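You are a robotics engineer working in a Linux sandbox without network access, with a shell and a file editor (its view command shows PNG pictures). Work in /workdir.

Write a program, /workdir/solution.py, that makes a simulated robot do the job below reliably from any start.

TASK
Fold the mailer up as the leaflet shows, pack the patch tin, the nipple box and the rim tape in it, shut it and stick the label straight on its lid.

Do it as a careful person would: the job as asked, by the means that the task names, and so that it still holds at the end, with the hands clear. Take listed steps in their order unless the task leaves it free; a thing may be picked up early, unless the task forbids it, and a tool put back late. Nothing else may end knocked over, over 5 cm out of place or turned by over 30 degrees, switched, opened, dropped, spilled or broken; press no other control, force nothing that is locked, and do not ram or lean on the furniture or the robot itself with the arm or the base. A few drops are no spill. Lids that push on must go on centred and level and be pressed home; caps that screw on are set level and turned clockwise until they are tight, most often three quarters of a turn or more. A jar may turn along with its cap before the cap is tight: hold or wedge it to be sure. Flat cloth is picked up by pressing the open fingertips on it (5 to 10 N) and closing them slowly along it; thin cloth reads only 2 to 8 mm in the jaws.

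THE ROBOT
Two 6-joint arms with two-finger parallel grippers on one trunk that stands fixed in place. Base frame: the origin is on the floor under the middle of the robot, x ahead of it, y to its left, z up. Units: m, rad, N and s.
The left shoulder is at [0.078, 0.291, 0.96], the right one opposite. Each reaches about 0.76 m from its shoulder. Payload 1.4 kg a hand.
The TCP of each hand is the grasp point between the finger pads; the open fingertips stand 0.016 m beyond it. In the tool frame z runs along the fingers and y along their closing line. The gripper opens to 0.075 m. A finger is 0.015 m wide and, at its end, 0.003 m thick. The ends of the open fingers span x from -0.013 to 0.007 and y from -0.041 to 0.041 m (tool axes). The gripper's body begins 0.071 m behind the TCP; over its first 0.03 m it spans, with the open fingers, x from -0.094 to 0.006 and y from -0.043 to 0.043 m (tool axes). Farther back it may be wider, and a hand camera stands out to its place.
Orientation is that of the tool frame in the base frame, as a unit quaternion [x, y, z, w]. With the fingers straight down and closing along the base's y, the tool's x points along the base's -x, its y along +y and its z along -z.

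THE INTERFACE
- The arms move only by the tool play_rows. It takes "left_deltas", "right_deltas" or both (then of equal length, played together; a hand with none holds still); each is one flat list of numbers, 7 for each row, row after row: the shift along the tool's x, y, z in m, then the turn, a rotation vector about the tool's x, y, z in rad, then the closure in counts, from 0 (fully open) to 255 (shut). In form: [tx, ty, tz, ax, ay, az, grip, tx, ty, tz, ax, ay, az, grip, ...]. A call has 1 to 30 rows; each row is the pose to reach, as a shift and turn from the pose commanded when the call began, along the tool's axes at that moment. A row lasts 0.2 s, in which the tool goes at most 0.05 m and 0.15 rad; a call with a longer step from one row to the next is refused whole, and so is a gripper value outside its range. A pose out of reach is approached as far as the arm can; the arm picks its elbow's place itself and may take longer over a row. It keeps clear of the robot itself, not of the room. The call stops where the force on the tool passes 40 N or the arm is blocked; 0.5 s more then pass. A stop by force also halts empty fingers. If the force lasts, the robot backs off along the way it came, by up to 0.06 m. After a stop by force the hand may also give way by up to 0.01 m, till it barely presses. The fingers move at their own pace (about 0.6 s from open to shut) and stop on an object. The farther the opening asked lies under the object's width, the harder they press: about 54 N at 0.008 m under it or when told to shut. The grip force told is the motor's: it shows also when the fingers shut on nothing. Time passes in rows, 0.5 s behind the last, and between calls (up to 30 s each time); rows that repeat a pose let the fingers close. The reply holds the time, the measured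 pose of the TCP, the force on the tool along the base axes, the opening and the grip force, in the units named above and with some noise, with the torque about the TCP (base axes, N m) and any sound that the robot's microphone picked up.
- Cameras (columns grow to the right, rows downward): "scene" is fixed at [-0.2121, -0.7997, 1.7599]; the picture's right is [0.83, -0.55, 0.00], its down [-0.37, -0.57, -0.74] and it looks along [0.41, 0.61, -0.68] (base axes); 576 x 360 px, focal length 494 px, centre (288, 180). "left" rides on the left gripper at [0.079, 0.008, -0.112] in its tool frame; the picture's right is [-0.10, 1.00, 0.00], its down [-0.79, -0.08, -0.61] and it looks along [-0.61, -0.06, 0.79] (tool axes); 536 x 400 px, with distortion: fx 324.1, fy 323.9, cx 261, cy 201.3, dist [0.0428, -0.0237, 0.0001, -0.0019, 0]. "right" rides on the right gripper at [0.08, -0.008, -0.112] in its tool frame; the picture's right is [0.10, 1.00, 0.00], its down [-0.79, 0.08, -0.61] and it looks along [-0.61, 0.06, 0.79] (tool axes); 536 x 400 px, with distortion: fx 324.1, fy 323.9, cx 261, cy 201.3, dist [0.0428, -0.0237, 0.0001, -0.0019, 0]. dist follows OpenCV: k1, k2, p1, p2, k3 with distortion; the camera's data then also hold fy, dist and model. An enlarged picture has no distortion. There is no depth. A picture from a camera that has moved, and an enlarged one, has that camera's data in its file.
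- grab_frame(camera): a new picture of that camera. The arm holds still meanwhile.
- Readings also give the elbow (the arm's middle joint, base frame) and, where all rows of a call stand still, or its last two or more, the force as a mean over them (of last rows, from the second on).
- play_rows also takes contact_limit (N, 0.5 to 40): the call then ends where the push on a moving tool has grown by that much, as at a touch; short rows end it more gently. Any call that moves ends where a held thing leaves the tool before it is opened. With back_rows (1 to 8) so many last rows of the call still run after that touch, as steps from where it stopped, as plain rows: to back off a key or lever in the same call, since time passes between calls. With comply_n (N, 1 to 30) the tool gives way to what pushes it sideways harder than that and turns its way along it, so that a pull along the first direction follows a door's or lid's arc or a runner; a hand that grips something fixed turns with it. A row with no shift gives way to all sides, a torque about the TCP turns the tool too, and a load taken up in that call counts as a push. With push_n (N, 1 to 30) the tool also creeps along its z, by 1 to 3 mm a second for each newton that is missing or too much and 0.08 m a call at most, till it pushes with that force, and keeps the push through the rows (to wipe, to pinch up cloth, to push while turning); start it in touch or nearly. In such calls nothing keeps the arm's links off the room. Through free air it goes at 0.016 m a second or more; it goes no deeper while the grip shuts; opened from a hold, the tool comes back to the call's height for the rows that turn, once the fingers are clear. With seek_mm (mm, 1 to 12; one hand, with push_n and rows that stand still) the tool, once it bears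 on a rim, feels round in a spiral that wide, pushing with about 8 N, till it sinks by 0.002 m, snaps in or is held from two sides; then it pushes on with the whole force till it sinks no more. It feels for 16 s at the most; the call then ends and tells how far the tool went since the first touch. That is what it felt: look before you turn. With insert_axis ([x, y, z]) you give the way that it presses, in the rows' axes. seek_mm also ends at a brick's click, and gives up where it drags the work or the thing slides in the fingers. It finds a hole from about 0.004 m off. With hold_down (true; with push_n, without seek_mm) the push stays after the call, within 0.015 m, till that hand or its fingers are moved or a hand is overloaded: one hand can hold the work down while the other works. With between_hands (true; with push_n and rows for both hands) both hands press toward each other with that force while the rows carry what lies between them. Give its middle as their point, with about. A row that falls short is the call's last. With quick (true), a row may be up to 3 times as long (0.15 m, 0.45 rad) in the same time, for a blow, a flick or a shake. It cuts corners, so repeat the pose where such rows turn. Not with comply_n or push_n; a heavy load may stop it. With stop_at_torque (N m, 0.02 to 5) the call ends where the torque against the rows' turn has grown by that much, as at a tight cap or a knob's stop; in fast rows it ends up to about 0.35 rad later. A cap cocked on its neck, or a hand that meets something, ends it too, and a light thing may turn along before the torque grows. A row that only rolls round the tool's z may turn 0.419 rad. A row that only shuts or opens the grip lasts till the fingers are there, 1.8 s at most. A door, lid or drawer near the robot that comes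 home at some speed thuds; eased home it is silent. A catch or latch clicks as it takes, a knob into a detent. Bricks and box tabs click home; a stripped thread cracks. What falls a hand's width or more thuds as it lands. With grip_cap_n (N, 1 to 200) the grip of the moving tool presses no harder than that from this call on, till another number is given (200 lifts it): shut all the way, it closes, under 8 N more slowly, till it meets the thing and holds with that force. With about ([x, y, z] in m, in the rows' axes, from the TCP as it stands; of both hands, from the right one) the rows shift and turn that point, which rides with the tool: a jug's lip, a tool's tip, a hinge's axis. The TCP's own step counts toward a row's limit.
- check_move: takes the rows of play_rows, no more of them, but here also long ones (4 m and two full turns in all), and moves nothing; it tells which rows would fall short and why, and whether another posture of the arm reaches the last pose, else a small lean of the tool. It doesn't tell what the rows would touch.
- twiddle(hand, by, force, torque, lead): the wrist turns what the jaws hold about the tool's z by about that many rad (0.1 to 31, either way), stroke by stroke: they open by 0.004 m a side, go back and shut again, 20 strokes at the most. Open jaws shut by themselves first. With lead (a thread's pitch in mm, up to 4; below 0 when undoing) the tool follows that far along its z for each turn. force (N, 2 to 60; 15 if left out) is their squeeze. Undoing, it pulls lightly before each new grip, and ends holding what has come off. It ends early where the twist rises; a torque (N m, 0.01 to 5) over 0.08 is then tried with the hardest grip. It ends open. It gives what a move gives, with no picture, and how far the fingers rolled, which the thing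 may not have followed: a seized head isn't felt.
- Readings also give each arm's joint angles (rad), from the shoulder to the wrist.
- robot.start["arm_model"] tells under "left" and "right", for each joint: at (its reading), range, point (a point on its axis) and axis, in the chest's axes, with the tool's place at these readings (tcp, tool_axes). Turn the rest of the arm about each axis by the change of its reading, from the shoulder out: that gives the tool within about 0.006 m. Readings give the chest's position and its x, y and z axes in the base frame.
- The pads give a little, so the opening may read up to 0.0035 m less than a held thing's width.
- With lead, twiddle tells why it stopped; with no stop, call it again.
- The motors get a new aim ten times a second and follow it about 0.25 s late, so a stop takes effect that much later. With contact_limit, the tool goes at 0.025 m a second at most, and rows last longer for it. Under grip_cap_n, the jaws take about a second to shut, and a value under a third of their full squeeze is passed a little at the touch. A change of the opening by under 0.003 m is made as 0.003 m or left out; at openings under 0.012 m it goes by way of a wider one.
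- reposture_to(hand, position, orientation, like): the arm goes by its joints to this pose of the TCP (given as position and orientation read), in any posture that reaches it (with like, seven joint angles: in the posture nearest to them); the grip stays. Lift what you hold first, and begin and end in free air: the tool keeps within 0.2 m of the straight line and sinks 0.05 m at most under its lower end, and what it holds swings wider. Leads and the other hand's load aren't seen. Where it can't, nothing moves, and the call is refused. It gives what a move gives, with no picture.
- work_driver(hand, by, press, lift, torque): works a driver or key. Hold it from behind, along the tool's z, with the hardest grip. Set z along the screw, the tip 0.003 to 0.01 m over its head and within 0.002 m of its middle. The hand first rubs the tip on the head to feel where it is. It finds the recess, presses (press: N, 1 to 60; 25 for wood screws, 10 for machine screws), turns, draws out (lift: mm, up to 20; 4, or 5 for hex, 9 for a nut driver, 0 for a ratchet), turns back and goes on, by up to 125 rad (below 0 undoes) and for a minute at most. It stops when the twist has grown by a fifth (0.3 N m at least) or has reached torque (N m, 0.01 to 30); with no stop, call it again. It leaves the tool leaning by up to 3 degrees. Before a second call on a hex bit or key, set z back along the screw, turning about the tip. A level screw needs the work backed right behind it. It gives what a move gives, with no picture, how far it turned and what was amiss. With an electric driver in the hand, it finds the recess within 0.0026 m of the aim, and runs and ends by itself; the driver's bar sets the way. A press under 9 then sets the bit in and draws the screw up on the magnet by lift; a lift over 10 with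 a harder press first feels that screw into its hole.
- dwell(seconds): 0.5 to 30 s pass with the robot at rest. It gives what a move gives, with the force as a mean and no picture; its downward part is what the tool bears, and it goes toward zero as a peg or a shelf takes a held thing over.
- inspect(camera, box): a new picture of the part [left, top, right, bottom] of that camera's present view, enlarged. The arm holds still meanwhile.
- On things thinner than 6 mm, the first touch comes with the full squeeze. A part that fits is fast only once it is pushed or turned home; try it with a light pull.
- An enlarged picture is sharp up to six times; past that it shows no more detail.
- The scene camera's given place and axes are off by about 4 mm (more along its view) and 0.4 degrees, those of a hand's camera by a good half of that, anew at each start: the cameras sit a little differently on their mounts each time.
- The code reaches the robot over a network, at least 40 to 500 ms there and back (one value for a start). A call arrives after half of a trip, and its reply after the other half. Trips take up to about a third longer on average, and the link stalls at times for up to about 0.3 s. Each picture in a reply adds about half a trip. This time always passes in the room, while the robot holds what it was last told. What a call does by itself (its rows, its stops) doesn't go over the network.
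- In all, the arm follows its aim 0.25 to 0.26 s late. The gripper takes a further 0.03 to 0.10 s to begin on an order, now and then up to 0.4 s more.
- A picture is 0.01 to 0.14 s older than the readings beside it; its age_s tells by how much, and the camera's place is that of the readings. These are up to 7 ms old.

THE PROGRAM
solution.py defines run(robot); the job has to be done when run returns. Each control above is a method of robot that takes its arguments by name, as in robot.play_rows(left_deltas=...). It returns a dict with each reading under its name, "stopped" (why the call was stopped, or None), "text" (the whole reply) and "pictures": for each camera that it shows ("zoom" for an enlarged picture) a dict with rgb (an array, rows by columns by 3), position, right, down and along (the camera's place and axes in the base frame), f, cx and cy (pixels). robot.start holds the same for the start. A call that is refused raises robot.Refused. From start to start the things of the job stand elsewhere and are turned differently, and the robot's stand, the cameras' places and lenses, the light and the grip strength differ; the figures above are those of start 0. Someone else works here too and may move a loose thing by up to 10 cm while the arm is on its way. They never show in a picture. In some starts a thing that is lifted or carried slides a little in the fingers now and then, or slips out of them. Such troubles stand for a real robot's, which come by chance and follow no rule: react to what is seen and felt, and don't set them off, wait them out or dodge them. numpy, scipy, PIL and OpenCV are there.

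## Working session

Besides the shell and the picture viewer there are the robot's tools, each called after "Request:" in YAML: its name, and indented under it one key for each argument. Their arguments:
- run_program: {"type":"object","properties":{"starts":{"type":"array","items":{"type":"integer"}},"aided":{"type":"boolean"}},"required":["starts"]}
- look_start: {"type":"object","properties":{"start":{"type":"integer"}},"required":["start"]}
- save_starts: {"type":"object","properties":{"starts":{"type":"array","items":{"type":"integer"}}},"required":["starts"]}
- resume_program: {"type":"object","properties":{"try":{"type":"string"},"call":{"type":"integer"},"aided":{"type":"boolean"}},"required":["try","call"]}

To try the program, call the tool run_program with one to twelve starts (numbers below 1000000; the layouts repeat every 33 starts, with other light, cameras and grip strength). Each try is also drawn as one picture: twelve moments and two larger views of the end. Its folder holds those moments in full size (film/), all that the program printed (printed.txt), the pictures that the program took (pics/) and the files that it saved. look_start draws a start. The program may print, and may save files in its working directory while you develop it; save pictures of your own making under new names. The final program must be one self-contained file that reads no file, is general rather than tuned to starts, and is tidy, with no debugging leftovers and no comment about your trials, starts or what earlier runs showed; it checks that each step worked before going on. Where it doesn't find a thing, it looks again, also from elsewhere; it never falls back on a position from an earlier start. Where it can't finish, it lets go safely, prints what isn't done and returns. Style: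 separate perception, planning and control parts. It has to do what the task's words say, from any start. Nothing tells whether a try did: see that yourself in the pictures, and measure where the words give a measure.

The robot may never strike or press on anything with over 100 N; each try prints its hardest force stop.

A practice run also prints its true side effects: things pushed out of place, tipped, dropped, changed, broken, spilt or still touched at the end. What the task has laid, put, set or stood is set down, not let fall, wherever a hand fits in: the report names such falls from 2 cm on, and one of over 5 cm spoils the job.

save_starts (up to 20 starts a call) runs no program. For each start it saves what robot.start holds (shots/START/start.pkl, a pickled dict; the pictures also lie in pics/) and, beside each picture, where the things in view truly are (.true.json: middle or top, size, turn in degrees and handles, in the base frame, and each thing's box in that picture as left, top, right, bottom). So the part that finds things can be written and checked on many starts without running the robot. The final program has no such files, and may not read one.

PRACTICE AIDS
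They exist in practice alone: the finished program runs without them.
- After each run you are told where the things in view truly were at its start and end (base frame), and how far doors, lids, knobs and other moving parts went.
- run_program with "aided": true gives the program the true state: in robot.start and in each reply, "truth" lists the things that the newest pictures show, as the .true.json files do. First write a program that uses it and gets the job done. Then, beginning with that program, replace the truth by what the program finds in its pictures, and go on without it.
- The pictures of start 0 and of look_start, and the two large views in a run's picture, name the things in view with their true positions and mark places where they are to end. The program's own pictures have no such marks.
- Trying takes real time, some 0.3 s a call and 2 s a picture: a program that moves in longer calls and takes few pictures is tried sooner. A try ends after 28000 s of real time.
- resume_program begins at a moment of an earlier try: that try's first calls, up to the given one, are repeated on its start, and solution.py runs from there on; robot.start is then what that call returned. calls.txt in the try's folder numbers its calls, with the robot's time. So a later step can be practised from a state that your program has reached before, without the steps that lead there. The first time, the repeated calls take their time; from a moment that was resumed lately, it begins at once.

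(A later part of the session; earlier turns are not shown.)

Request:
run_program:
  starts: [200,162,153,155,156,163,164,173,175,176,179,180]

```text
start 200: the program ran to its end; ended at 1777 s after 1039 calls; force stops 0; side effects: none; picture: runs/102_start200/film.png
truly, at the start (base frame, m): mailer middle [0.41, -0.025, 0.731], turned -89.0 degrees; patch tin middle [0.672, -0.395, 0.742], turned -129.0 degrees; mailer inside top [0.414, -0.025, 0.733], turned -89.0 degrees; nipple box middle [0.619, -0.347, 0.742], turned -138.0 degrees; rim tape middle [0.567, -0.293, 0.742], turned -133.0 degrees; label middle [0.496, 0.321, 0.805], turned -100.0 degrees; rim plug middle [0.367, 0.526, 0.752], turned -90.0 degrees; rim plug middle [0.403, 0.526, 0.752], turned -90.0 degrees; rim plug middle [0.367, 0.562, 0.752], turned -90.0 degrees; rim plug middle [0.403, 0.562, 0.752], turned -90.0 degrees; rim plug middle [0.367, 0.598, 0.752], turned -90.0 degrees; plug rack middle [0.385, 0.58, 0.741], turned -90.0 degrees; rim plug middle [0.403, 0.598, 0.752], turned -90.0 degrees; rim plug middle [0.367, 0.634, 0.752], turned -90.0 degrees; rim plug middle [0.403, 0.634, 0.752], turned -90.0 degrees; label feeder middle [0.532, 0.315, 0.767], turned -100.0 degrees
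truly, at the end (base frame, m): mailer middle [0.385, -0.124, 0.731], turned -90.0 degrees; label middle [0.386, -0.138, 0.804], turned -90.0 degrees; mailer right wall top middle [0.385, -0.209, 0.805], turned to 88.2 degrees (shut 90.0, open 0.0); mailer right front ear middle [0.353, -0.209, 0.767], turned to 89.5 degrees (shut 90.0, open 0.0); mailer right outer wall middle [0.385, -0.212, 0.768], turned to 89.6 degrees (shut 90.0, open 0.0); mailer right lid wing middle [0.387, -0.201, 0.775], turned to 89.2 degrees (shut 90.0, open 0.0); mailer right inner wall middle [0.385, -0.205, 0.769], turned to 91.3 degrees (shut 90.0, open 0.0); mailer lid middle [0.386, -0.124, 0.802], turned to 91.4 degrees (shut 90.0, open 0.0); mailer front wall middle [0.328, -0.124, 0.768], turned to 89.3 degrees (shut 90.0, open 0.0); mailer tuck flap middle [0.331, -0.124, 0.767], turned to 88.3 degrees (shut 90.0, open 0.0); mailer back wall middle [0.441, -0.124, 0.768], turned to 91.0 degrees (shut 90.0, open 0.0); label feeder middle [0.532, 0.315, 0.767], turned -101.0 degrees; mailer left wall top middle [0.386, -0.039, 0.805], turned to 89.2 degrees (shut 90.0, open 0.0); mailer left lid wing middle [0.388, -0.047, 0.775], turned to 89.2 degrees (shut 90.0, open 0.0); spares tray middle [0.619, -0.344, 0.736], turned -133.0 degrees; mailer left outer wall middle [0.386, -0.035, 0.768], turned to 89.6 degrees (shut 90.0, open 0.0)
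truly, parts that move: mailer left inner wall turns from 90 (shut) to 0 (open) degrees: 0 at the start, -3.8 to 108.3 on the way, 90.2 at the end; mailer right inner wall turns from 90 (shut) to 0 (open) degrees: 0 at the start, 0 to 99.9 on the way, 91.3 at the end; mailer right wall top turns from 90 (shut) to 0 (open) degrees: 0 at the start, -0.3 to 98.6 on the way, 88.2 at the end; mailer left front ear turns from 90 (shut) to 0 (open) degrees: 0 at the start, -28 to 145.1 on the way, 89.5 at the end; mailer left outer wall turns from 90 (shut) to 0 (open) degrees: -0 at the start, -0 to 92 on the way, 89.6 at the end; mailer front wall turns from 90 (shut) to 0 (open) degrees: -0 at the start, -0 to 148.6 on the way, 89.3 at the end; mailer left wall top turns from 90 (shut) to 0 (open) degrees: 0 at the start, 0 to 99.7 on the way, 89.2 at the end; mailer left back ear turns from 90 (shut) to 0 (open) degrees: 0 at the start, -9.2 to 144 on the way, 89.5 at the end
Mishap: stopped in row 6 (right hand): the held thing left the tool.
Mishap: stopped in row 6 (right hand): the held thing left the tool.

start 162: the program ran to its end; ended at 1754 s after 872 calls; force stops 0; side effects: none; picture: runs/102_start162/film.png
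truly, at the start (base frame, m): mailer middle [0.419, 0.153, 0.731], turned -66.0 degrees; patch tin middle [0.67, -0.19, 0.742], turned -48.0 degrees; mailer inside top [0.423, 0.155, 0.733], turned -66.0 degrees; nipple box middle [0.615, -0.236, 0.742], turned -57.0 degrees; rim tape middle [0.555, -0.279, 0.742], turned -52.0 degrees; label middle [0.443, 0.477, 0.805], turned -109.0 degrees; mailer front wall middle [0.334, 0.116, 0.731], turned to 0.0 degrees (shut 90.0, open 0.0); mailer left front ear middle [0.291, 0.217, 0.731], turned to -0.0 degrees (shut 90.0, open 0.0); mailer left outer wall middle [0.369, 0.268, 0.731], turned to -0.0 degrees (shut 90.0, open 0.0); mailer left wall top middle [0.353, 0.304, 0.731], turned to 0.0 degrees (shut 90.0, open 0.0); mailer right front ear middle [0.379, 0.015, 0.731], turned to -0.0 degrees (shut 90.0, open 0.0); mailer back wall middle [0.505, 0.19, 0.731], turned to -0.0 degrees (shut 90.0, open 0.0); mailer left back ear middle [0.459, 0.291, 0.731], turned to 0.0 degrees (shut 90.0, open 0.0); mailer right outer wall middle [0.469, 0.038, 0.731], turned to -0.0 degrees (shut 90.0, open 0.0); mailer left inner wall middle [0.338, 0.34, 0.731], turned to 0.0 degrees (shut 90.0, open 0.0); mailer right back ear middle [0.547, 0.089, 0.731], turned to 0.0 degrees (shut 90.0, open 0.0)
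truly, at the end (base frame, m): mailer middle [0.389, -0.115, 0.731], turned -89.0 degrees; label middle [0.39, -0.128, 0.804], turned -89.0 degrees; mailer right wall top middle [0.39, -0.2, 0.805], turned to 80.6 degrees (shut 90.0, open 0.0); mailer right front ear middle [0.358, -0.2, 0.767], turned to 89.5 degrees (shut 90.0, open 0.0); mailer right outer wall middle [0.39, -0.203, 0.768], turned to 89.7 degrees (shut 90.0, open 0.0); mailer right lid wing middle [0.392, -0.192, 0.775], turned to 89.4 degrees (shut 90.0, open 0.0); mailer right inner wall middle [0.39, -0.196, 0.77], turned to 98.8 degrees (shut 90.0, open 0.0); mailer lid middle [0.389, -0.115, 0.802], turned to 91.4 degrees (shut 90.0, open 0.0); mailer front wall middle [0.332, -0.116, 0.768], turned to 89.3 degrees (shut 90.0, open 0.0); mailer tuck flap middle [0.335, -0.116, 0.767], turned to 88.3 degrees (shut 90.0, open 0.0); mailer back wall middle [0.445, -0.114, 0.768], turned to 91.0 degrees (shut 90.0, open 0.0); label feeder middle [0.478, 0.465, 0.767], turned -109.0 degrees; mailer left wall top middle [0.388, -0.03, 0.804], turned to 92.7 degrees (shut 90.0, open 0.0); mailer left lid wing middle [0.39, -0.038, 0.775], turned to 90.1 degrees (shut 90.0, open 0.0)
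truly, parts that move: mailer front wall turns from 90 (shut) to 0 (open) degrees: 0 at the start, 0 to 153.6 on the way, 89.3 at the end; mailer left front ear turns from 90 (shut) to 0 (open) degrees: -0 at the start, -53.6 to 146.2 on the way, 89.5 at the end; mailer left outer wall turns from 90 (shut) to 0 (open) degrees: -0 at the start, -2 to 92.5 on the way, 89.6 at the end; mailer left wall top turns from 90 (shut) to 0 (open) degrees: 0 at the start, -1.1 to 99.3 on the way, 92.7 at the end; mailer right front ear turns from 90 (shut) to 0 (open) degrees: -0 at the start, -53.6 to 145.8 on the way, 89.5 at the end; mailer back wall turns from 90 (shut) to 0 (open) degrees: -0 at the start, -0 to 144.7 on the way, 91 at the end; mailer left back ear turns from 90 (shut) to 0 (open) degrees: 0 at the start, -17.8 to 145.7 on the way, 89.5 at the end; mailer right outer wall turns from 90 (shut) to 0 (open) degrees: -0 at the start, -0 to 93.3 on the way, 89.7 at the end

start 153: the program ran to its end; ended at 1598 s after 849 calls; force stops 1, the hardest at 40 N; side effects: none; picture: runs/102_start153/film.png
truly, at the start (base frame, m): mailer middle [0.385, 0.099, 0.731], turned -112.0 degrees; patch tin middle [0.573, -0.352, 0.742], turned -120.0 degrees; mailer inside top [0.389, 0.097, 0.733], turned -112.0 degrees; nipple box middle [0.513, -0.313, 0.742], turned -129.0 degrees; rim tape middle [0.454, -0.267, 0.742], turned -124.0 degrees; label middle [0.405, 0.458, 0.805], turned -108.0 degrees; mailer right front ear middle [0.26, 0.03, 0.731], turned to -0.0 degrees (shut 90.0, open 0.0); mailer front wall middle [0.299, 0.133, 0.731], turned to 0.0 degrees (shut 90.0, open 0.0); mailer right outer wall middle [0.34, -0.017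, 0.731], turned to -0.0 degrees (shut 90.0, open 0.0); mailer right wall top middle [0.325, -0.054, 0.731], turned to 0.0 degrees (shut 90.0, open 0.0); mailer right inner wall middle [0.31, -0.091, 0.731], turned to 0.0 degrees (shut 90.0, open 0.0); mailer left front ear middle [0.341, 0.235, 0.731], turned to -0.0 degrees (shut 90.0, open 0.0); mailer right back ear middle [0.43, -0.037, 0.731], turned to 0.0 degrees (shut 90.0, open 0.0); mailer back wall middle [0.472, 0.065, 0.731], turned to -0.0 degrees (shut 90.0, open 0.0); mailer left outer wall middle [0.431, 0.215, 0.731], turned to -0.0 degrees (shut 90.0, open 0.0); spares tray middle [0.512, -0.31, 0.736], turned -124.0 degrees
truly, at the end (base frame, m): label middle [0.384, 0.153, 0.804], turned -88.0 degrees; mailer left wall top middle [0.383, 0.251, 0.804], turned to 91.7 degrees (shut 90.0, open 0.0); mailer lid middle [0.385, 0.166, 0.802], turned to 91.4 degrees (shut 90.0, open 0.0); mailer front wall middle [0.328, 0.165, 0.768], turned to 89.3 degrees (shut 90.0, open 0.0); mailer tuck flap middle [0.331, 0.165, 0.767], turned to 88.3 degrees (shut 90.0, open 0.0); mailer left front ear middle [0.351, 0.25, 0.767], turned to 89.5 degrees (shut 90.0, open 0.0); mailer right wall top middle [0.388, 0.081, 0.804], turned to 92.4 degrees (shut 90.0, open 0.0); mailer left lid wing middle [0.385, 0.243, 0.775], turned to 89.7 degrees (shut 90.0, open 0.0); mailer left inner wall middle [0.383, 0.248, 0.768], turned to 87.8 degrees (shut 90.0, open 0.0); mailer left outer wall middle [0.383, 0.255, 0.768], turned to 89.6 degrees (shut 90.0, open 0.0); mailer right lid wing middle [0.389, 0.089, 0.775], turned to 89.2 degrees (shut 90.0, open 0.0); mailer right inner wall middle [0.388, 0.085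, 0.768], turned to 87.1 degrees (shut 90.0, open 0.0); mailer right outer wall middle [0.388, 0.078, 0.768], turned to 89.6 degrees (shut 90.0, open 0.0); spares tray middle [0.512, -0.31, 0.736], turned -124.0 degrees; mailer back wall middle [0.441, 0.168, 0.768], turned to 91.0 degrees (shut 90.0, open 0.0); label feeder middle [0.44, 0.447, 0.767], turned -108.0 degrees
truly, parts that move: mailer right front ear turns from 90 (shut) to 0 (open) degrees: -0 at the start, -32.4 to 142.9 on the way, 89.5 at the end; mailer front wall turns from 90 (shut) to 0 (open) degrees: 0 at the start, 0 to 156.5 on the way, 89.3 at the end; mailer right outer wall turns from 90 (shut) to 0 (open) degrees: -0 at the start, -2.2 to 93.4 on the way, 89.6 at the end; mailer right wall top turns from 90 (shut) to 0 (open) degrees: 0 at the start, -0.6 to 98.9 on the way, 92.4 at the end; mailer right inner wall turns from 90 (shut) to 0 (open) degrees: 0 at the start, -8.9 to 97.3 on the way, 87.1 at the end; mailer left front ear turns from 90 (shut) to 0 (open) degrees: -0 at the start, -58.5 to 143.1 on the way, 89.5 at the end; mailer right back ear turns from 90 (shut) to 0 (open) degrees: 0 at the start, -20.2 to 144.8 on the way, 89.5 at the end; mailer back wall turns from 90 (shut) to 0 (open) degrees: -0 at the start, -0.1 to 145.8 on the way, 91 at the end
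Mishap: stopped in row 2 (right hand): the force on the tool passed its limit at 40 N (the readings are from after the stop).

start 155: the program ran to its end; ended at 1679 s after 894 calls; force stops 0; side effects: none; picture: runs/102_start155/film.png
truly, at the start (base frame, m): mailer middle [0.489, -0.052, 0.731], turned -136.0 degrees; patch tin middle [0.436, -0.384, 0.742], turned 79.0 degrees; mailer inside top [0.491, -0.055, 0.733], turned -136.0 degrees; nipple box middle [0.506, -0.402, 0.742], turned 70.0 degrees; rim tape middle [0.576, -0.425, 0.742], turned 75.0 degrees; label middle [0.48, 0.232, 0.805], turned -82.0 degrees; blue nipple driver middle [0.512, 0.44, 0.796], turned -90.0 degrees; rim plug middle [0.367, 0.426, 0.752], turned -90.0 degrees; rim plug middle [0.403, 0.426, 0.752], turned -90.0 degrees; rim plug middle [0.367, 0.462, 0.752], turned -90.0 degrees; rim plug middle [0.403, 0.462, 0.752], turned -90.0 degrees; rim plug middle [0.367, 0.498, 0.752], turned -90.0 degrees; rim plug middle [0.403, 0.498, 0.752], turned -90.0 degrees; plug rack middle [0.385, 0.48, 0.741], turned -90.0 degrees; rim plug middle [0.367, 0.534, 0.752], turned -90.0 degrees; rim plug middle [0.403, 0.534, 0.752], turned -90.0 degrees
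truly, at the end (base frame, m): mailer middle [0.384, -0.116, 0.731], turned -90.0 degrees; label middle [0.382, -0.129, 0.804], turned -90.0 degrees; plug rack middle [0.385, 0.48, 0.741], turned -90.0 degrees; blue nipple driver middle [0.512, 0.44, 0.796], turned -90.0 degrees; driver holder middle [0.51, 0.44, 0.753], turned -90.0 degrees; mailer right wall top middle [0.385, -0.201, 0.805], turned to 89.0 degrees (shut 90.0, open 0.0); label feeder middle [0.516, 0.237, 0.767], turned -82.0 degrees; mailer right outer wall middle [0.385, -0.204, 0.768], turned to 89.6 degrees (shut 90.0, open 0.0); mailer right lid wing middle [0.387, -0.192, 0.775], turned to 91.3 degrees (shut 90.0, open 0.0); mailer right inner wall middle [0.385, -0.197, 0.769], turned to 90.4 degrees (shut 90.0, open 0.0); front wheel middle [0.505, 0.695, 0.93], turned -90.0 degrees; mailer front wall middle [0.327, -0.116, 0.768], turned to 89.3 degrees (shut 90.0, open 0.0); mailer lid middle [0.385, -0.116, 0.802], turned to 91.4 degrees (shut 90.0, open 0.0); mailer tuck flap middle [0.33, -0.116, 0.767], turned to 88.3 degrees (shut 90.0, open 0.0); spares tray middle [0.507, -0.404, 0.736], turned 75.0 degrees
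truly, parts that move: mailer front wall turns from 90 (shut) to 0 (open) degrees: 0 at the start, 0 to 153.9 on the way, 89.3 at the end; mailer right front ear turns from 90 (shut) to 0 (open) degrees: -0 at the start, -49.9 to 142.4 on the way, 89.5 at the end; mailer right outer wall turns from 90 (shut) to 0 (open) degrees: -0 at the start, -0 to 93.4 on the way, 89.6 at the end; mailer left front ear turns from 90 (shut) to 0 (open) degrees: -0 at the start, -49.9 to 148.3 on the way, 89.5 at the end; mailer right wall top turns from 90 (shut) to 0 (open) degrees: 0 at the start, 0 to 98.1 on the way, 89 at the end; mailer left outer wall turns from 90 (shut) to 0 (open) degrees: -0 at the start, -0 to 94.4 on the way, 89.6 at the end; mailer back wall turns from 90 (shut) to 0 (open) degrees: -0 at the start, -0 to 145 on the way, 91 at the end; mailer right back ear turns from 90 (shut) to 0 (open) degrees: 0 at the start, -21.8 to 141.3 on the way, 89.5 at the end

start 156: the program ran to its end; ended at 1691 s after 962 calls; force stops 0; side effects: none; picture: runs/102_start156/film.png
truly, at the start (base frame, m): mailer middle [0.406, 0.15, 0.731], turned -123.0 degrees; patch tin middle [0.34, -0.32, 0.742], turned 153.0 degrees; mailer inside top [0.409, 0.148, 0.733], turned -123.0 degrees; nipple box middle [0.375, -0.257, 0.742], turned 144.0 degrees; rim tape middle [0.416, -0.195, 0.742], turned 149.0 degrees; label middle [0.318, 0.492, 0.805], turned -83.0 degrees; mailer front wall middle [0.328, 0.2, 0.731], turned to 0.0 degrees (shut 90.0, open 0.0); spares tray middle [0.377, -0.256, 0.736], turned 149.0 degrees; mailer right front ear middle [0.269, 0.107, 0.731], turned to -0.0 degrees (shut 90.0, open 0.0); mailer right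 outer wall middle [0.338, 0.045, 0.731], turned to -0.0 degrees (shut 90.0, open 0.0); mailer left front ear middle [0.389, 0.292, 0.731], turned to -0.0 degrees (shut 90.0, open 0.0); mailer left outer wall middle [0.474, 0.255, 0.731], turned to -0.0 degrees (shut 90.0, open 0.0); mailer back wall middle [0.484, 0.099, 0.731], turned to -0.0 degrees (shut 90.0, open 0.0); mailer right inner wall middle [0.295, -0.021, 0.731], turned to 0.0 degrees (shut 90.0, open 0.0); mailer right wall top middle [0.316, 0.011, 0.731], turned to 0.0 degrees (shut 90.0, open 0.0); mailer right back ear middle [0.423, 0.008, 0.731], turned to 0.0 degrees (shut 90.0, open 0.0)
truly, at the end (base frame, m): mailer middle [0.375, 0.127, 0.731], turned -88.0 degrees; label middle [0.375, 0.112, 0.804], turned -90.0 degrees; mailer left wall top middle [0.373, 0.212, 0.804], turned to 91.0 degrees (shut 90.0, open 0.0); mailer lid middle [0.375, 0.127, 0.802], turned to 91.4 degrees (shut 90.0, open 0.0); mailer left front ear middle [0.341, 0.211, 0.767], turned to 89.5 degrees (shut 90.0, open 0.0); mailer front wall middle [0.318, 0.125, 0.768], turned to 89.3 degrees (shut 90.0, open 0.0); mailer left lid wing middle [0.375, 0.204, 0.775], turned to 89.4 degrees (shut 90.0, open 0.0); mailer tuck flap middle [0.321, 0.125, 0.767], turned to 88.3 degrees (shut 90.0, open 0.0); mailer left inner wall middle [0.373, 0.208, 0.768], turned to 88.5 degrees (shut 90.0, open 0.0); mailer left outer wall middle [0.372, 0.215, 0.768], turned to 89.6 degrees (shut 90.0, open 0.0); spares tray middle [0.377, -0.256, 0.736], turned 149.0 degrees; mailer right wall top middle [0.377, 0.042, 0.804], turned to 91.3 degrees (shut 90.0, open 0.0); mailer right lid wing middle [0.379, 0.05, 0.775],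 turned to 89.2 degrees (shut 90.0, open 0.0); mailer back wall middle [0.431, 0.128, 0.768], turned to 91.0 degrees (shut 90.0, open 0.0); mailer right inner wall middle [0.377, 0.045, 0.768], turned to 88.1 degrees (shut 90.0, open 0.0); mailer right outer wall middle [0.377, 0.038, 0.768], turned to 89.6 degrees (shut 90.0, open 0.0)
truly, parts that move: mailer front wall turns from 90 (shut) to 0 (open) degrees: 0 at the start, 0 to 155.6 on the way, 89.3 at the end; mailer right front ear turns from 90 (shut) to 0 (open) degrees: -0 at the start, -60.3 to 142.6 on the way, 89.5 at the end; mailer right outer wall turns from 90 (shut) to 0 (open) degrees: -0 at the start, -1.2 to 93.4 on the way, 89.6 at the end; mailer left front ear turns from 90 (shut) to 0 (open) degrees: -0 at the start, -60.3 to 144 on the way, 89.5 at the end; mailer left outer wall turns from 90 (shut) to 0 (open) degrees: -0 at the start, -0 to 93.2 on the way, 89.6 at the end; mailer back wall turns from 90 (shut) to 0 (open) degrees: -0 at the start, -0.3 to 145.4 on the way, 91 at the end; mailer right inner wall turns from 90 (shut) to 0 (open) degrees: 0 at the start, -1.4 to 109.7 on the way, 88.1 at the end; mailer right wall top turns from 90 (shut) to 0 (open) degrees: 0 at the start, -1.3 to 99.1 on the way, 91.3 at the end

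start 163: the program ran to its end; ended at 1508 s after 893 calls; force stops 0; side effects: none; picture: runs/102_start163/film.png
truly, at the start (base frame, m): mailer middle [0.331, 0.108, 0.731], turned -39.0 degrees; patch tin middle [0.354, -0.318, 0.742], turned 140.0 degrees; mailer inside top [0.333, 0.111, 0.733], turned -39.0 degrees; nipple box middle [0.402, -0.265, 0.742], turned 131.0 degrees; rim tape middle [0.456, -0.214, 0.742], turned 136.0 degrees; label middle [0.331, 0.449, 0.805], turned -94.0 degrees; mailer left outer wall middle [0.234, 0.188, 0.731], turned to -0.0 degrees (shut 90.0, open 0.0); mailer left back ear middle [0.304, 0.249, 0.731], turned to 0.0 degrees (shut 90.0, open 0.0); mailer back wall middle [0.39, 0.18, 0.731], turned to -0.0 degrees (shut 90.0, open 0.0); mailer left wall top middle [0.203, 0.213, 0.731], turned to 0.0 degrees (shut 90.0, open 0.0); mailer left front ear middle [0.188, 0.107, 0.731], turned to -0.0 degrees (shut 90.0, open 0.0); mailer front wall middle [0.272, 0.037, 0.731], turned to 0.0 degrees (shut 90.0, open 0.0); mailer left inner wall middle [0.173, 0.238, 0.731], turned to 0.0 degrees (shut 90.0, open 0.0); mailer left lid wing middle [0.367, 0.317, 0.731], turned to 0.0 degrees (shut 90.0, open 0.0); mailer lid middle [0.448, 0.251, 0.731], turned to -0.0 degrees (shut 90.0, open 0.0); mailer right outer wall middle [0.428, 0.029, 0.731], turned to -0.0 degrees (shut 90.0, open 0.0)
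truly, at the end (base frame, m): label middle [0.387, 0.11, 0.804], turned -90.0 degrees; spares tray middle [0.405, -0.265, 0.736], turned 136.0 degrees; mailer left wall top middle [0.385, 0.211, 0.805], turned to 89.7 degrees (shut 90.0, open 0.0); mailer left front ear middle [0.354, 0.211, 0.767], turned to 89.5 degrees (shut 90.0, open 0.0); mailer left lid wing middle [0.387, 0.203, 0.775], turned to 89.2 degrees (shut 90.0, open 0.0); mailer left outer wall middle [0.385, 0.215, 0.768], turned to 89.6 degrees (shut 90.0, open 0.0); mailer left inner wall middle [0.385, 0.207, 0.769], turned to 89.7 degrees (shut 90.0, open 0.0); mailer lid middle [0.386, 0.126, 0.802], turned to 91.4 degrees (shut 90.0, open 0.0); mailer front wall middle [0.329, 0.125, 0.768], turned to 89.3 degrees (shut 90.0, open 0.0); mailer tuck flap middle [0.332, 0.125, 0.767], turned to 88.3 degrees (shut 90.0, open 0.0); label feeder middle [0.368, 0.447, 0.767], turned -94.0 degrees; blue nipple driver middle [0.362, 0.59, 0.796], turned -90.0 degrees; mailer right wall top middle [0.387, 0.041, 0.805], turned to 85.3 degrees (shut 90.0, open 0.0); mailer back wall middle [0.442, 0.127, 0.768], turned to 91.0 degrees (shut 90.0, open 0.0); mailer right lid wing middle [0.389, 0.049, 0.775], turned to 90.6 degrees (shut 90.0, open 0.0); mailer right inner wall middle [0.387, 0.045, 0.769], turned to 94.1 degrees (shut 90.0, open 0.0)
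truly, parts that move: mailer left outer wall turns from 90 (shut) to 0 (open) degrees: -0 at the start, -0 to 93 on the way, 89.6 at the end; mailer left back ear turns from 90 (shut) to 0 (open) degrees: 0 at the start, -20.5 to 141.2 on the way, 89.5 at the end; mailer back wall turns from 90 (shut) to 0 (open) degrees: -0 at the start, -0 to 146 on the way, 91 at the end; mailer left wall top turns from 90 (shut) to 0 (open) degrees: 0 at the start, -0.1 to 99.4 on the way, 89.7 at the end; mailer left front ear turns from 90 (shut) to 0 (open) degrees: -0 at the start, -45 to 143 on the way, 89.5 at the end; mailer front wall turns from 90 (shut) to 0 (open) degrees: 0 at the start, 0 to 152.6 on the way, 89.3 at the end; mailer left inner wall turns from 90 (shut) to 0 (open) degrees: 0 at the start, -4.5 to 99.5 on the way, 89.7 at the end; mailer left lid wing turns from 90 (shut) to 0 (open) degrees: 0 at the start, -2 to 157 on the way, 89.2 at the end

start 164: the program ran to its end; ended at 1865 s after 1036 calls; force stops 0; side effects: none; picture: runs/102_start164/film.png
truly, at the start (base frame, m): mailer middle [0.486, -0.057, 0.731], turned -139.0 degrees; patch tin middle [0.498, -0.442, 0.742], turned 97.0 degrees; mailer inside top [0.489, -0.06, 0.733], turned -139.0 degrees; nipple box middle [0.57, -0.436, 0.742], turned 88.0 degrees; rim tape middle [0.644, -0.436, 0.742], turned 93.0 degrees; label middle [0.431, 0.327, 0.805], turned -127.0 degrees; blue nipple driver middle [0.512, 0.44, 0.796], turned -90.0 degrees; rim plug middle [0.367, 0.426, 0.752], turned -90.0 degrees; rim plug middle [0.403, 0.426, 0.752], turned -90.0 degrees; rim plug middle [0.367, 0.462, 0.752], turned -90.0 degrees; rim plug middle [0.403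, 0.462, 0.752], turned -90.0 degrees; rim plug middle [0.367, 0.498, 0.752], turned -90.0 degrees; rim plug middle [0.403, 0.498, 0.752], turned -90.0 degrees; plug rack middle [0.385, 0.48, 0.741], turned -90.0 degrees; rim plug middle [0.367, 0.534, 0.752], turned -90.0 degrees; rim plug middle [0.403, 0.534, 0.752], turned -90.0 degrees
truly, at the end (base frame, m): label middle [0.386, -0.122, 0.804], turned -88.0 degrees; plug rack middle [0.385, 0.48, 0.741], turned -90.0 degrees; blue nipple driver middle [0.512, 0.44, 0.796], turned -90.0 degrees; label feeder middle [0.461, 0.305, 0.767], turned -128.0 degrees; driver holder middle [0.51, 0.44, 0.753], turned -90.0 degrees; front wheel middle [0.505, 0.695, 0.93], turned -90.0 degrees; mailer right wall top middle [0.391, -0.194, 0.805], turned to 88.1 degrees (shut 90.0, open 0.0); mailer right front ear middle [0.359, -0.195, 0.767], turned to 89.5 degrees (shut 90.0, open 0.0); mailer right outer wall middle [0.391, -0.197, 0.768], turned to 89.6 degrees (shut 90.0, open 0.0); mailer right inner wall middle [0.391, -0.19, 0.769], turned to 91.3 degrees (shut 90.0, open 0.0); mailer right lid wing middle [0.392, -0.185, 0.775], turned to 91.5 degrees (shut 90.0, open 0.0)
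truly, parts that move: mailer front wall turns from 90 (shut) to 0 (open) degrees: 0 at the start, 0 to 154.6 on the way, 89.3 at the end; mailer right front ear turns from 90 (shut) to 0 (open) degrees: -0 at the start, -52.3 to 144.7 on the way, 89.5 at the end; mailer right outer wall turns from 90 (shut) to 0 (open) degrees: -0 at the start, -0.1 to 93.8 on the way, 89.6 at the end; mailer right wall top turns from 90 (shut) to 0 (open) degrees: 0 at the start, 0 to 99.3 on the way, 88.1 at the end; mailer left front ear turns from 90 (shut) to 0 (open) degrees: -0 at the start, -52.3 to 144.4 on the way, 89.5 at the end; mailer right inner wall turns from 90 (shut) to 0 (open) degrees: 0 at the start, -11 to 99 on the way, 91.3 at the end; mailer back wall turns from 90 (shut) to 0 (open) degrees: -0 at the start, -0 to 143.7 on the way, 91 at the end; mailer right back ear turns from 90 (shut) to 0 (open) degrees: 0 at the start, -18.9 to 143.1 on the way, 89.5 at the end

start 173: the program ran to its end; ended at 1514 s after 920 calls; force stops 0; side effects: none; picture: runs/102_start173/film.png
truly, at the start (base frame, m): mailer middle [0.453, 0.05, 0.731], turned -59.0 degrees; patch tin middle [0.491, -0.254, 0.742], turned 45.0 degrees; mailer inside top [0.456, 0.052, 0.733], turned -59.0 degrees; nipple box middle [0.54, -0.307, 0.742], turned 36.0 degrees; rim tape middle [0.586, -0.365, 0.742], turned 41.0 degrees; label middle [0.488, 0.43, 0.805], turned -74.0 degrees; rim plug middle [0.367, 0.576, 0.752], turned -90.0 degrees; rim plug middle [0.403, 0.576, 0.752], turned -90.0 degrees; rim plug middle [0.367, 0.612, 0.752], turned -90.0 degrees; blue nipple driver middle [0.512, 0.59, 0.796], turned -90.0 degrees; rim plug middle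 [0.403, 0.612, 0.752], turned -90.0 degrees; rim plug middle [0.367, 0.648, 0.752], turned -90.0 degrees; plug rack middle [0.385, 0.63, 0.741], turned -90.0 degrees; rim plug middle [0.403, 0.648, 0.752], turned -90.0 degrees; label feeder middle [0.524, 0.441, 0.767], turned -74.0 degrees; rim plug middle [0.367, 0.684, 0.752], turned -90.0 degrees
truly, at the end (base frame, m): mailer middle [0.393, -0.121, 0.731], turned -90.0 degrees; label middle [0.393, -0.135, 0.804], turned -92.0 degrees; label feeder middle [0.524, 0.441, 0.767], turned -74.0 degrees; blue nipple driver middle [0.512, 0.59, 0.796], turned -90.0 degrees; plug rack middle [0.385, 0.63, 0.741], turned -90.0 degrees; mailer right wall top middle [0.393, -0.206, 0.804], turned to 91.4 degrees (shut 90.0, open 0.0); mailer right outer wall middle [0.393, -0.21, 0.768], turned to 89.6 degrees (shut 90.0, open 0.0); mailer right lid wing middle [0.394, -0.197, 0.775], turned to 92.3 degrees (shut 90.0, open 0.0); mailer right inner wall middle [0.393, -0.202, 0.768], turned to 88.1 degrees (shut 90.0, open 0.0); driver holder middle [0.51, 0.59, 0.753], turned -90.0 degrees; mailer lid middle [0.393, -0.121, 0.802], turned to 91.4 degrees (shut 90.0, open 0.0); mailer front wall middle [0.336, -0.121, 0.768], turned to 89.3 degrees (shut 90.0, open 0.0); mailer tuck flap middle [0.339, -0.121, 0.767], turned to 88.3 degrees (shut 90.0, open 0.0)
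truly, parts that move: mailer left inner wall turns from 90 (shut) to 0 (open) degrees: 0 at the start, -9.7 to 109.7 on the way, 87.5 at the end; mailer left wall top turns from 90 (shut) to 0 (open) degrees: 0 at the start, 0 to 99.4 on the way, 91.9 at the end; mailer left outer wall turns from 90 (shut) to 0 (open) degrees: -0 at the start, -0 to 93.4 on the way, 89.6 at the end; mailer left back ear turns from 90 (shut) to 0 (open) degrees: 0 at the start, -19.8 to 143.6 on the way, 89.5 at the end; mailer left front ear turns from 90 (shut) to 0 (open) degrees: -0 at the start, -49.9 to 145.3 on the way, 89.5 at the end; mailer back wall turns from 90 (shut) to 0 (open) degrees: -0 at the start, -0 to 144.8 on the way, 91 at the end; mailer front wall turns from 90 (shut) to 0 (open) degrees: 0 at the start, 0 to 152.6 on the way, 89.3 at the end; mailer left lid wing turns from 90 (shut) to 0 (open) degrees: 0 at the start, 0 to 157.9 on the way, 89.4 at the end
Mishap: stopped in row 2 (left hand): the held thing left the tool.
Mishap: stopped in row 6 (right hand): the held thing left the tool.
Mishap: stopped in row 6 (right hand): the held thing left the tool.

start 175: the program ran to its end; ended at 1916 s after 1049 calls; force stops 0; side effects: none; picture: runs/102_start175/film.png
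truly, at the start (base frame, m): mailer middle [0.32, 0.044, 0.731], turned -99.0 degrees; patch tin middle [0.244, -0.429, 0.742], turned 174.0 degrees; mailer inside top [0.324, 0.043, 0.733], turned -99.0 degrees; nipple box middle [0.254, -0.357, 0.742], turned 165.0 degrees; rim tape middle [0.271, -0.285, 0.742], turned 170.0 degrees; label middle [0.299, 0.397, 0.805], turned -107.0 degrees; label feeder middle [0.334, 0.386, 0.767], turned -107.0 degrees; blue nipple driver middle [0.362, 0.54, 0.796], turned -90.0 degrees; mailer right inner wall middle [0.289, -0.158, 0.731], turned to 0.0 degrees (shut 90.0, open 0.0); mailer right wall top middle [0.295, -0.119, 0.731], turned to 0.0 degrees (shut 90.0, open 0.0); spares tray middle [0.257, -0.356, 0.736], turned 170.0 degrees; rim plug middle [0.253, 0.526, 0.752], turned -90.0 degrees; mailer right outer wall middle [0.301, -0.08, 0.731], turned to -0.0 degrees (shut 90.0, open 0.0); driver holder middle [0.36, 0.54, 0.753], turned -90.0 degrees; mailer right back ear middle [0.394, -0.079, 0.731], turned to 0.0 degrees (shut 90.0, open 0.0); mailer left inner wall middle [0.35, 0.246, 0.731], turned to 0.0 degrees (shut 90.0, open 0.0)
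truly, at the end (base frame, m): mailer middle [0.416, -0.136, 0.731], turned -87.0 degrees; label middle [0.415, -0.152, 0.804], turned -88.0 degrees; label feeder middle [0.334, 0.386, 0.767], turned -107.0 degrees; spares tray middle [0.257, -0.356, 0.736], turned 170.0 degrees; mailer right wall top middle [0.42, -0.221, 0.805], turned to 87.7 degrees (shut 90.0, open 0.0); mailer right front ear middle [0.388, -0.223, 0.767], turned to 89.5 degrees (shut 90.0, open 0.0); plug rack middle [0.235, 0.58, 0.741], turned -90.0 degrees; mailer right outer wall middle [0.42, -0.225, 0.768], turned to 89.6 degrees (shut 90.0, open 0.0); mailer right lid wing middle [0.422, -0.213, 0.775], turned to 89.2 degrees (shut 90.0, open 0.0); mailer right inner wall middle [0.42, -0.217, 0.769], turned to 91.8 degrees (shut 90.0, open 0.0); mailer front wall middle [0.359, -0.139, 0.768], turned to 89.3 degrees (shut 90.0, open 0.0); mailer lid middle [0.416, -0.136, 0.802], turned to 91.4 degrees (shut 90.0, open 0.0); mailer tuck flap middle [0.362, -0.139, 0.767], turned to 88.3 degrees (shut 90.0, open 0.0); mailer back wall middle [0.472, -0.133, 0.768], turned to 91.0 degrees (shut 90.0, open 0.0); mailer left wall top middle [0.412, -0.051, 0.805], turned to 86.8 degrees (shut 90.0, open 0.0); mailer left lid wing middle [0.414, -0.06, 0.775], turned to 91.3 degrees (shut 90.0, open 0.0)
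truly, parts that move: mailer right inner wall turns from 90 (shut) to 0 (open) degrees: 0 at the start, -1.5 to 110.3 on the way, 91.8 at the end; mailer right wall top turns from 90 (shut) to 0 (open) degrees: 0 at the start, -1.4 to 99.1 on the way, 87.7 at the end; mailer right outer wall turns from 90 (shut) to 0 (open) degrees: -0 at the start, -1.3 to 93.2 on the way, 89.6 at the end; mailer right back ear turns from 90 (shut) to 0 (open) degrees: 0 at the start, -10.3 to 142.2 on the way, 89.5 at the end; mailer left inner wall turns from 90 (shut) to 0 (open) degrees: 0 at the start, -0.8 to 109.8 on the way, 92.6 at the end; mailer left wall top turns from 90 (shut) to 0 (open) degrees: 0 at the start, -1 to 99.3 on the way, 86.8 at the end; mailer left outer wall turns from 90 (shut) to 0 (open) degrees: -0 at the start, -2 to 93.6 on the way, 89.6 at the end; mailer left front ear turns from 90 (shut) to 0 (open) degrees: -0 at the start, -47.2 to 145.7 on the way, 89.5 at the end
Mishap: the patch tin has been moved.

start 176: the program ran to its end; ended at 1791 s after 956 calls; force stops 0; side effects: none; picture: runs/102_start176/film.png
truly, at the start (base frame, m): mailer middle [0.316, -0.03, 0.731], turned -92.0 degrees; patch tin middle [0.542, -0.379, 0.742], turned -169.0 degrees; mailer inside top [0.32, -0.03, 0.733], turned -92.0 degrees; nipple box middle [0.532, -0.308, 0.742], turned -178.0 degrees; rim tape middle [0.527, -0.234, 0.742], turned -173.0 degrees; label middle [0.319, 0.328, 0.805], turned -96.0 degrees; mailer left outer wall middle [0.32, 0.095, 0.731], turned to -0.0 degrees (shut 90.0, open 0.0); mailer left wall top middle [0.321, 0.134, 0.731], turned to 0.0 degrees (shut 90.0, open 0.0); mailer left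 back ear middle [0.411, 0.077, 0.731], turned to 0.0 degrees (shut 90.0, open 0.0); mailer left front ear middle [0.228, 0.083, 0.731], turned to -0.0 degrees (shut 90.0, open 0.0); mailer left inner wall middle [0.322, 0.174, 0.731], turned to 0.0 degrees (shut 90.0, open 0.0); mailer back wall middle [0.409, -0.033, 0.731], turned to -0.0 degrees (shut 90.0, open 0.0); mailer front wall middle [0.223, -0.027, 0.731], turned to 0.0 degrees (shut 90.0, open 0.0); mailer left lid wing middle [0.503, 0.068, 0.731], turned to 0.0 degrees (shut 90.0, open 0.0); mailer right inner wall middle [0.309, -0.234, 0.731], turned to 0.0 degrees (shut 90.0, open 0.0); mailer right wall top middle [0.31, -0.195, 0.731], turned to 0.0 degrees (shut 90.0, open 0.0)
truly, at the end (base frame, m): mailer middle [0.387, -0.12, 0.731], turned -91.0 degrees; label middle [0.385, -0.135, 0.804], turned -92.0 degrees; blue nipple driver middle [0.412, 0.49, 0.796], turned -90.0 degrees; label feeder middle [0.356, 0.324, 0.767], turned -96.0 degrees; mailer right wall top middle [0.386, -0.205, 0.804], turned to 92.5 degrees (shut 90.0, open 0.0); plug rack middle [0.285, 0.53, 0.741], turned -90.0 degrees; mailer lid middle [0.387, -0.12, 0.802], turned to 91.4 degrees (shut 90.0, open 0.0); mailer right front ear middle [0.354, -0.205, 0.767], turned to 89.5 degrees (shut 90.0, open 0.0); driver holder middle [0.41, 0.49, 0.753], turned -90.0 degrees; mailer front wall middle [0.33, -0.119, 0.768], turned to 89.3 degrees (shut 90.0, open 0.0); mailer right lid wing middle [0.388, -0.196, 0.775], turned to 92.2 degrees (shut 90.0, open 0.0); mailer tuck flap middle [0.333, -0.119, 0.767], turned to 88.3 degrees (shut 90.0, open 0.0); mailer right inner wall middle [0.386, -0.201, 0.768],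 turned to 86.9 degrees (shut 90.0, open 0.0); mailer right outer wall middle [0.386, -0.209, 0.768], turned to 89.6 degrees (shut 90.0, open 0.0); mailer left wall top middle [0.389, -0.035, 0.804], turned to 92.2 degrees (shut 90.0, open 0.0); mailer left lid wing middle [0.39, -0.043, 0.775], turned to 89.2 degrees (shut 90.0, open 0.0)
truly, parts that move: mailer left outer wall turns from 90 (shut) to 0 (open) degrees: -0 at the start, -2 to 93.6 on the way, 89.6 at the end; mailer left wall top turns from 90 (shut) to 0 (open) degrees: 0 at the start, -1 to 99.3 on the way, 92.2 at the end; mailer left back ear turns from 90 (shut) to 0 (open) degrees: 0 at the start, -19.4 to 143.7 on the way, 89.5 at the end; mailer left front ear turns from 90 (shut) to 0 (open) degrees: -0 at the start, -48.5 to 144.6 on the way, 89.5 at the end; mailer left inner wall turns from 90 (shut) to 0 (open) degrees: 0 at the start, -1.5 to 104.3 on the way, 87.2 at the end; mailer back wall turns from 90 (shut) to 0 (open) degrees: -0 at the start, -0 to 145.2 on the way, 91 at the end; mailer front wall turns from 90 (shut) to 0 (open) degrees: 0 at the start, 0 to 153.5 on the way, 89.3 at the end; mailer left lid wing turns from 90 (shut) to 0 (open) degrees: 0 at the start, -0.7 to 156.1 on the way, 89.2 at the end

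start 179: the program ran to its end; ended at 1818 s after 875 calls; force stops 0; side effects: none; picture: runs/102_start179/film.png
truly, at the start (base frame, m): mailer middle [0.334, -0.088, 0.731], turned -101.0 degrees; patch tin middle [0.397, -0.331, 0.742], turned 89.0 degrees; mailer inside top [0.338, -0.089, 0.733], turned -101.0 degrees; nipple box middle [0.469, -0.336, 0.742], turned 80.0 degrees; rim tape middle [0.543, -0.346, 0.742], turned 85.0 degrees; label middle [0.338, 0.331, 0.805], turned -65.0 degrees; mailer left front ear middle [0.265, 0.037, 0.731], turned to -0.0 degrees (shut 90.0, open 0.0); mailer left outer wall middle [0.358, 0.034, 0.731], turned to -0.0 degrees (shut 90.0, open 0.0); mailer front wall middle [0.243, -0.071, 0.731], turned to 0.0 degrees (shut 90.0, open 0.0); mailer left wall top middle [0.365, 0.073, 0.731], turned to 0.0 degrees (shut 90.0, open 0.0); mailer left inner wall middle [0.373, 0.112, 0.731], turned to 0.0 degrees (shut 90.0, open 0.0); mailer left back ear middle [0.445, 0.002, 0.731], turned to 0.0 degrees (shut 90.0, open 0.0); mailer back wall middle [0.425, -0.106, 0.731], turned to -0.0 degrees (shut 90.0, open 0.0); mailer right wall top middle [0.302, -0.25, 0.731], turned to 0.0 degrees (shut 90.0, open 0.0); mailer right outer wall middle [0.31, -0.211, 0.731], turned to -0.0 degrees (shut 90.0, open 0.0); mailer right front ear middle [0.223, -0.179, 0.731], turned to -0.0 degrees (shut 90.0, open 0.0)
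truly, at the end (base frame, m): mailer middle [0.389, -0.12, 0.731], turned -90.0 degrees; label middle [0.388, -0.133, 0.804], turned -91.0 degrees; mailer right wall top middle [0.389, -0.205, 0.805], turned to 82.0 degrees (shut 90.0, open 0.0); mailer right front ear middle [0.357, -0.205, 0.767], turned to 89.5 degrees (shut 90.0, open 0.0); mailer right outer wall middle [0.389, -0.208, 0.768], turned to 89.7 degrees (shut 90.0, open 0.0); blue nipple driver middle [0.412, 0.49, 0.796], turned -90.0 degrees; mailer right lid wing middle [0.391, -0.197, 0.775], turned to 89.2 degrees (shut 90.0, open 0.0); mailer right inner wall middle [0.389, -0.201, 0.77], turned to 97.4 degrees (shut 90.0, open 0.0); label feeder middle [0.372, 0.347, 0.767], turned -65.0 degrees; spares tray middle [0.471, -0.338, 0.736], turned 85.0 degrees; mailer lid middle [0.389, -0.12, 0.802], turned to 91.4 degrees (shut 90.0, open 0.0); mailer front wall middle [0.332, -0.12, 0.768], turned to 89.3 degrees (shut 90.0, open 0.0); mailer tuck flap middle [0.335, -0.12, 0.767], turned to 88.3 degrees (shut 90.0, open 0.0); mailer back wall middle [0.445, -0.12, 0.768], turned to 91.0 degrees (shut 90.0, open 0.0); mailer left wall top middle [0.389, -0.035, 0.805], turned to 87.6 degrees (shut 90.0, open 0.0); mailer left lid wing middle [0.391, -0.043, 0.775], turned to 90.5 degrees (shut 90.0, open 0.0)
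truly, parts that move: mailer left front ear turns from 90 (shut) to 0 (open) degrees: -0 at the start, -11.4 to 144.9 on the way, 89.5 at the end; mailer left outer wall turns from 90 (shut) to 0 (open) degrees: -0 at the start, -2.1 to 94 on the way, 89.6 at the end; mailer front wall turns from 90 (shut) to 0 (open) degrees: 0 at the start, 0 to 142 on the way, 89.3 at the end; mailer left wall top turns from 90 (shut) to 0 (open) degrees: 0 at the start, -0.9 to 99.3 on the way, 87.6 at the end; mailer left inner wall turns from 90 (shut) to 0 (open) degrees: 0 at the start, -1.3 to 107.9 on the way, 91.8 at the end; mailer left back ear turns from 90 (shut) to 0 (open) degrees: 0 at the start, -10.1 to 144.2 on the way, 89.5 at the end; mailer back wall turns from 90 (shut) to 0 (open) degrees: -0 at the start, -0.1 to 146.1 on the way, 91 at the end; mailer right wall top turns from 90 (shut) to 0 (open) degrees: 0 at the start, -0.2 to 87 on the way, 82 at the end

start 180: the program ran to its end; ended at 1546 s after 870 calls; force stops 0; side effects: none; picture: runs/102_start180/film.png
truly, at the start (base frame, m): mailer middle [0.409, -0.049, 0.731], turned -115.0 degrees; patch tin middle [0.408, -0.476, 0.742], turned -153.0 degrees; mailer inside top [0.413, -0.051, 0.733], turned -115.0 degrees; nipple box middle [0.379, -0.41, 0.742], turned -162.0 degrees; rim tape middle [0.354, -0.34, 0.742], turned -157.0 degrees; label middle [0.332, 0.328, 0.805], turned -93.0 degrees; blue nipple driver middle [0.412, 0.49, 0.796], turned -90.0 degrees; label feeder middle [0.369, 0.326, 0.767], turned -93.0 degrees; driver holder middle [0.41, 0.49, 0.753], turned -90.0 degrees; mailer right inner wall middle [0.323, -0.234, 0.731], turned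 to 0.0 degrees (shut 90.0, open 0.0); mailer right wall top middle [0.339, -0.199, 0.731], turned to 0.0 degrees (shut 90.0, open 0.0); mailer right outer wall middle [0.356, -0.163, 0.731], turned to -0.0 degrees (shut 90.0, open 0.0); mailer right back ear middle [0.446, -0.188, 0.731], turned to 0.0 degrees (shut 90.0, open 0.0); spares tray middle [0.38, -0.407, 0.736], turned -157.0 degrees; plug rack middle [0.285, 0.53, 0.741], turned -90.0 degrees; mailer right front ear middle [0.28, -0.11, 0.731], turned to -0.0 degrees (shut 90.0, open 0.0)
truly, at the end (base frame, m): label middle [0.384, -0.137, 0.804], turned -91.0 degrees; plug rack middle [0.285, 0.53, 0.741], turned -90.0 degrees; spares tray middle [0.38, -0.407, 0.736], turned -157.0 degrees; mailer right wall top middle [0.382, -0.208, 0.805], turned to 88.8 degrees (shut 90.0, open 0.0); mailer right front ear middle [0.351, -0.208, 0.767], turned to 89.5 degrees (shut 90.0, open 0.0); mailer right outer wall middle [0.382, -0.212, 0.768], turned to 89.6 degrees (shut 90.0, open 0.0); mailer right lid wing middle [0.384, -0.2, 0.775], turned to 90.4 degrees (shut 90.0, open 0.0); mailer right inner wall middle [0.382, -0.204, 0.769], turned to 90.6 degrees (shut 90.0, open 0.0); front wheel middle [0.405, 0.745, 0.93], turned -90.0 degrees; label feeder middle [0.369, 0.326, 0.767], turned -93.0 degrees; mailer lid middle [0.384, -0.123, 0.802], turned to 91.4 degrees (shut 90.0, open 0.0); mailer front wall middle [0.327, -0.122, 0.768], turned to 89.3 degrees (shut 90.0, open 0.0); mailer tuck flap middle [0.33, -0.122, 0.767], turned to 88.3 degrees (shut 90.0, open 0.0); mailer back wall middle [0.44, -0.124, 0.768], turned to 91.0 degrees (shut 90.0, open 0.0); mailer left wall top middle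 [0.386, -0.038, 0.804], turned to 91.0 degrees (shut 90.0, open 0.0); mailer left lid wing middle [0.388, -0.047, 0.775], turned to 91.0 degrees (shut 90.0, open 0.0)
truly, parts that move: mailer right inner wall turns from 90 (shut) to 0 (open) degrees: 0 at the start, -8.2 to 109 on the way, 90.6 at the end; mailer right wall top turns from 90 (shut) to 0 (open) degrees: 0 at the start, -1.2 to 99.3 on the way, 88.8 at the end; mailer right outer wall turns from 90 (shut) to 0 (open) degrees: -0 at the start, -0.8 to 93.3 on the way, 89.6 at the end; mailer right back ear turns from 90 (shut) to 0 (open) degrees: 0 at the start, -9.4 to 146.1 on the way, 89.5 at the end; mailer right front ear turns from 90 (shut) to 0 (open) degrees: -0 at the start, -44.9 to 142.2 on the way, 89.5 at the end; mailer left inner wall turns from 90 (shut) to 0 (open) degrees: 0 at the start, -0.2 to 100 on the way, 88.5 at the end; mailer left front ear turns from 90 (shut) to 0 (open) degrees: -0 at the start, -44.9 to 143.9 on the way, 89.5 at the end; mailer front wall turns from 90 (shut) to 0 (open) degrees: 0 at the start, 0 to 152.6 on the way, 89.3 at the end
```

```bash
cd /workdir && cmp solution.py final_101.py && echo same && wc solution.py && ls -d runs/102_start* && ls runs/102_start200 && ls runs/102_start200/film && ls runs/102_start200/pics | tail -60
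```

```text
same
  2821  18559 150550 solution.py
runs/102_start153
runs/102_start155
runs/102_start156
runs/102_start162
runs/102_start163
runs/102_start164
runs/102_start173
runs/102_start175
runs/102_start176
runs/102_start179
runs/102_start180
runs/102_start200
calls.txt
film
film.png
pics
printed.txt
solution.py
00_0s.png
01_46s.png
02_92s.png
03_174s.png
04_270s.png
05_429s.png
06_604s.png
07_871s.png
08_1020s.png
09_1253s.png
10_1467s.png
11_1777s.png
872_left.json
872_left.png
873_right.json
873_right.png
875_zoom.json
875_zoom.png
876_left.json
876_left.png
877_right.json
877_right.png
902_zoom.json
902_zoom.png
903_left.json
903_left.png
904_right.json
904_right.png
917_zoom.json
917_zoom.png
918_left.json
918_left.png
919_right.json
919_right.png
928_zoom.json
928_zoom.png
929_left.json
929_left.png
930_right.json
930_right.png
941_zoom.json
941_zoom.png
942_left.json
942_left.png
943_right.json
943_right.png
952_zoom.json
952_zoom.png
953_left.json
953_left.png
954_right.json
954_right.png
956_zoom.json
956_zoom.png
957_left.json
957_left.png
958_right.json
958_right.png
980_zoom.json
980_zoom.png
981_left.json
981_left.png
982_right.json
982_right.png
984_left.json
984_left.png
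988_zoom.json
988_zoom.png
989_left.json
989_left.png
990_right.json
990_right.png
```

```bash
cd /workdir && grep -n -i -E "open\(|imwrite|pickle|truth|start [0-9]|trial|debug|np\.save|np\.load" solution.py | head -20; for d in runs/102_start*; do echo "== $d"; tail -5 $d/printed.txt; done
```

```text
== runs/102_start153
Mishap: stopped in row 2 (right hand): the force on the tool passed its limit at 40 N (the readings are from after the stop).
== runs/102_start155
== runs/102_start156
== runs/102_start162
== runs/102_start163
== runs/102_start164
== runs/102_start173
Mishap: stopped in row 2 (left hand): the held thing left the tool.
Mishap: stopped in row 6 (right hand): the held thing left the tool.
Mishap: stopped in row 6 (right hand): the held thing left the tool.
== runs/102_start175
Mishap: the patch tin has been moved.
== runs/102_start176
== runs/102_start179
== runs/102_start180
== runs/102_start200
Mishap: stopped in row 6 (right hand): the held thing left the tool.
Mishap: stopped in row 6 (right hand): the held thing left the tool.
```

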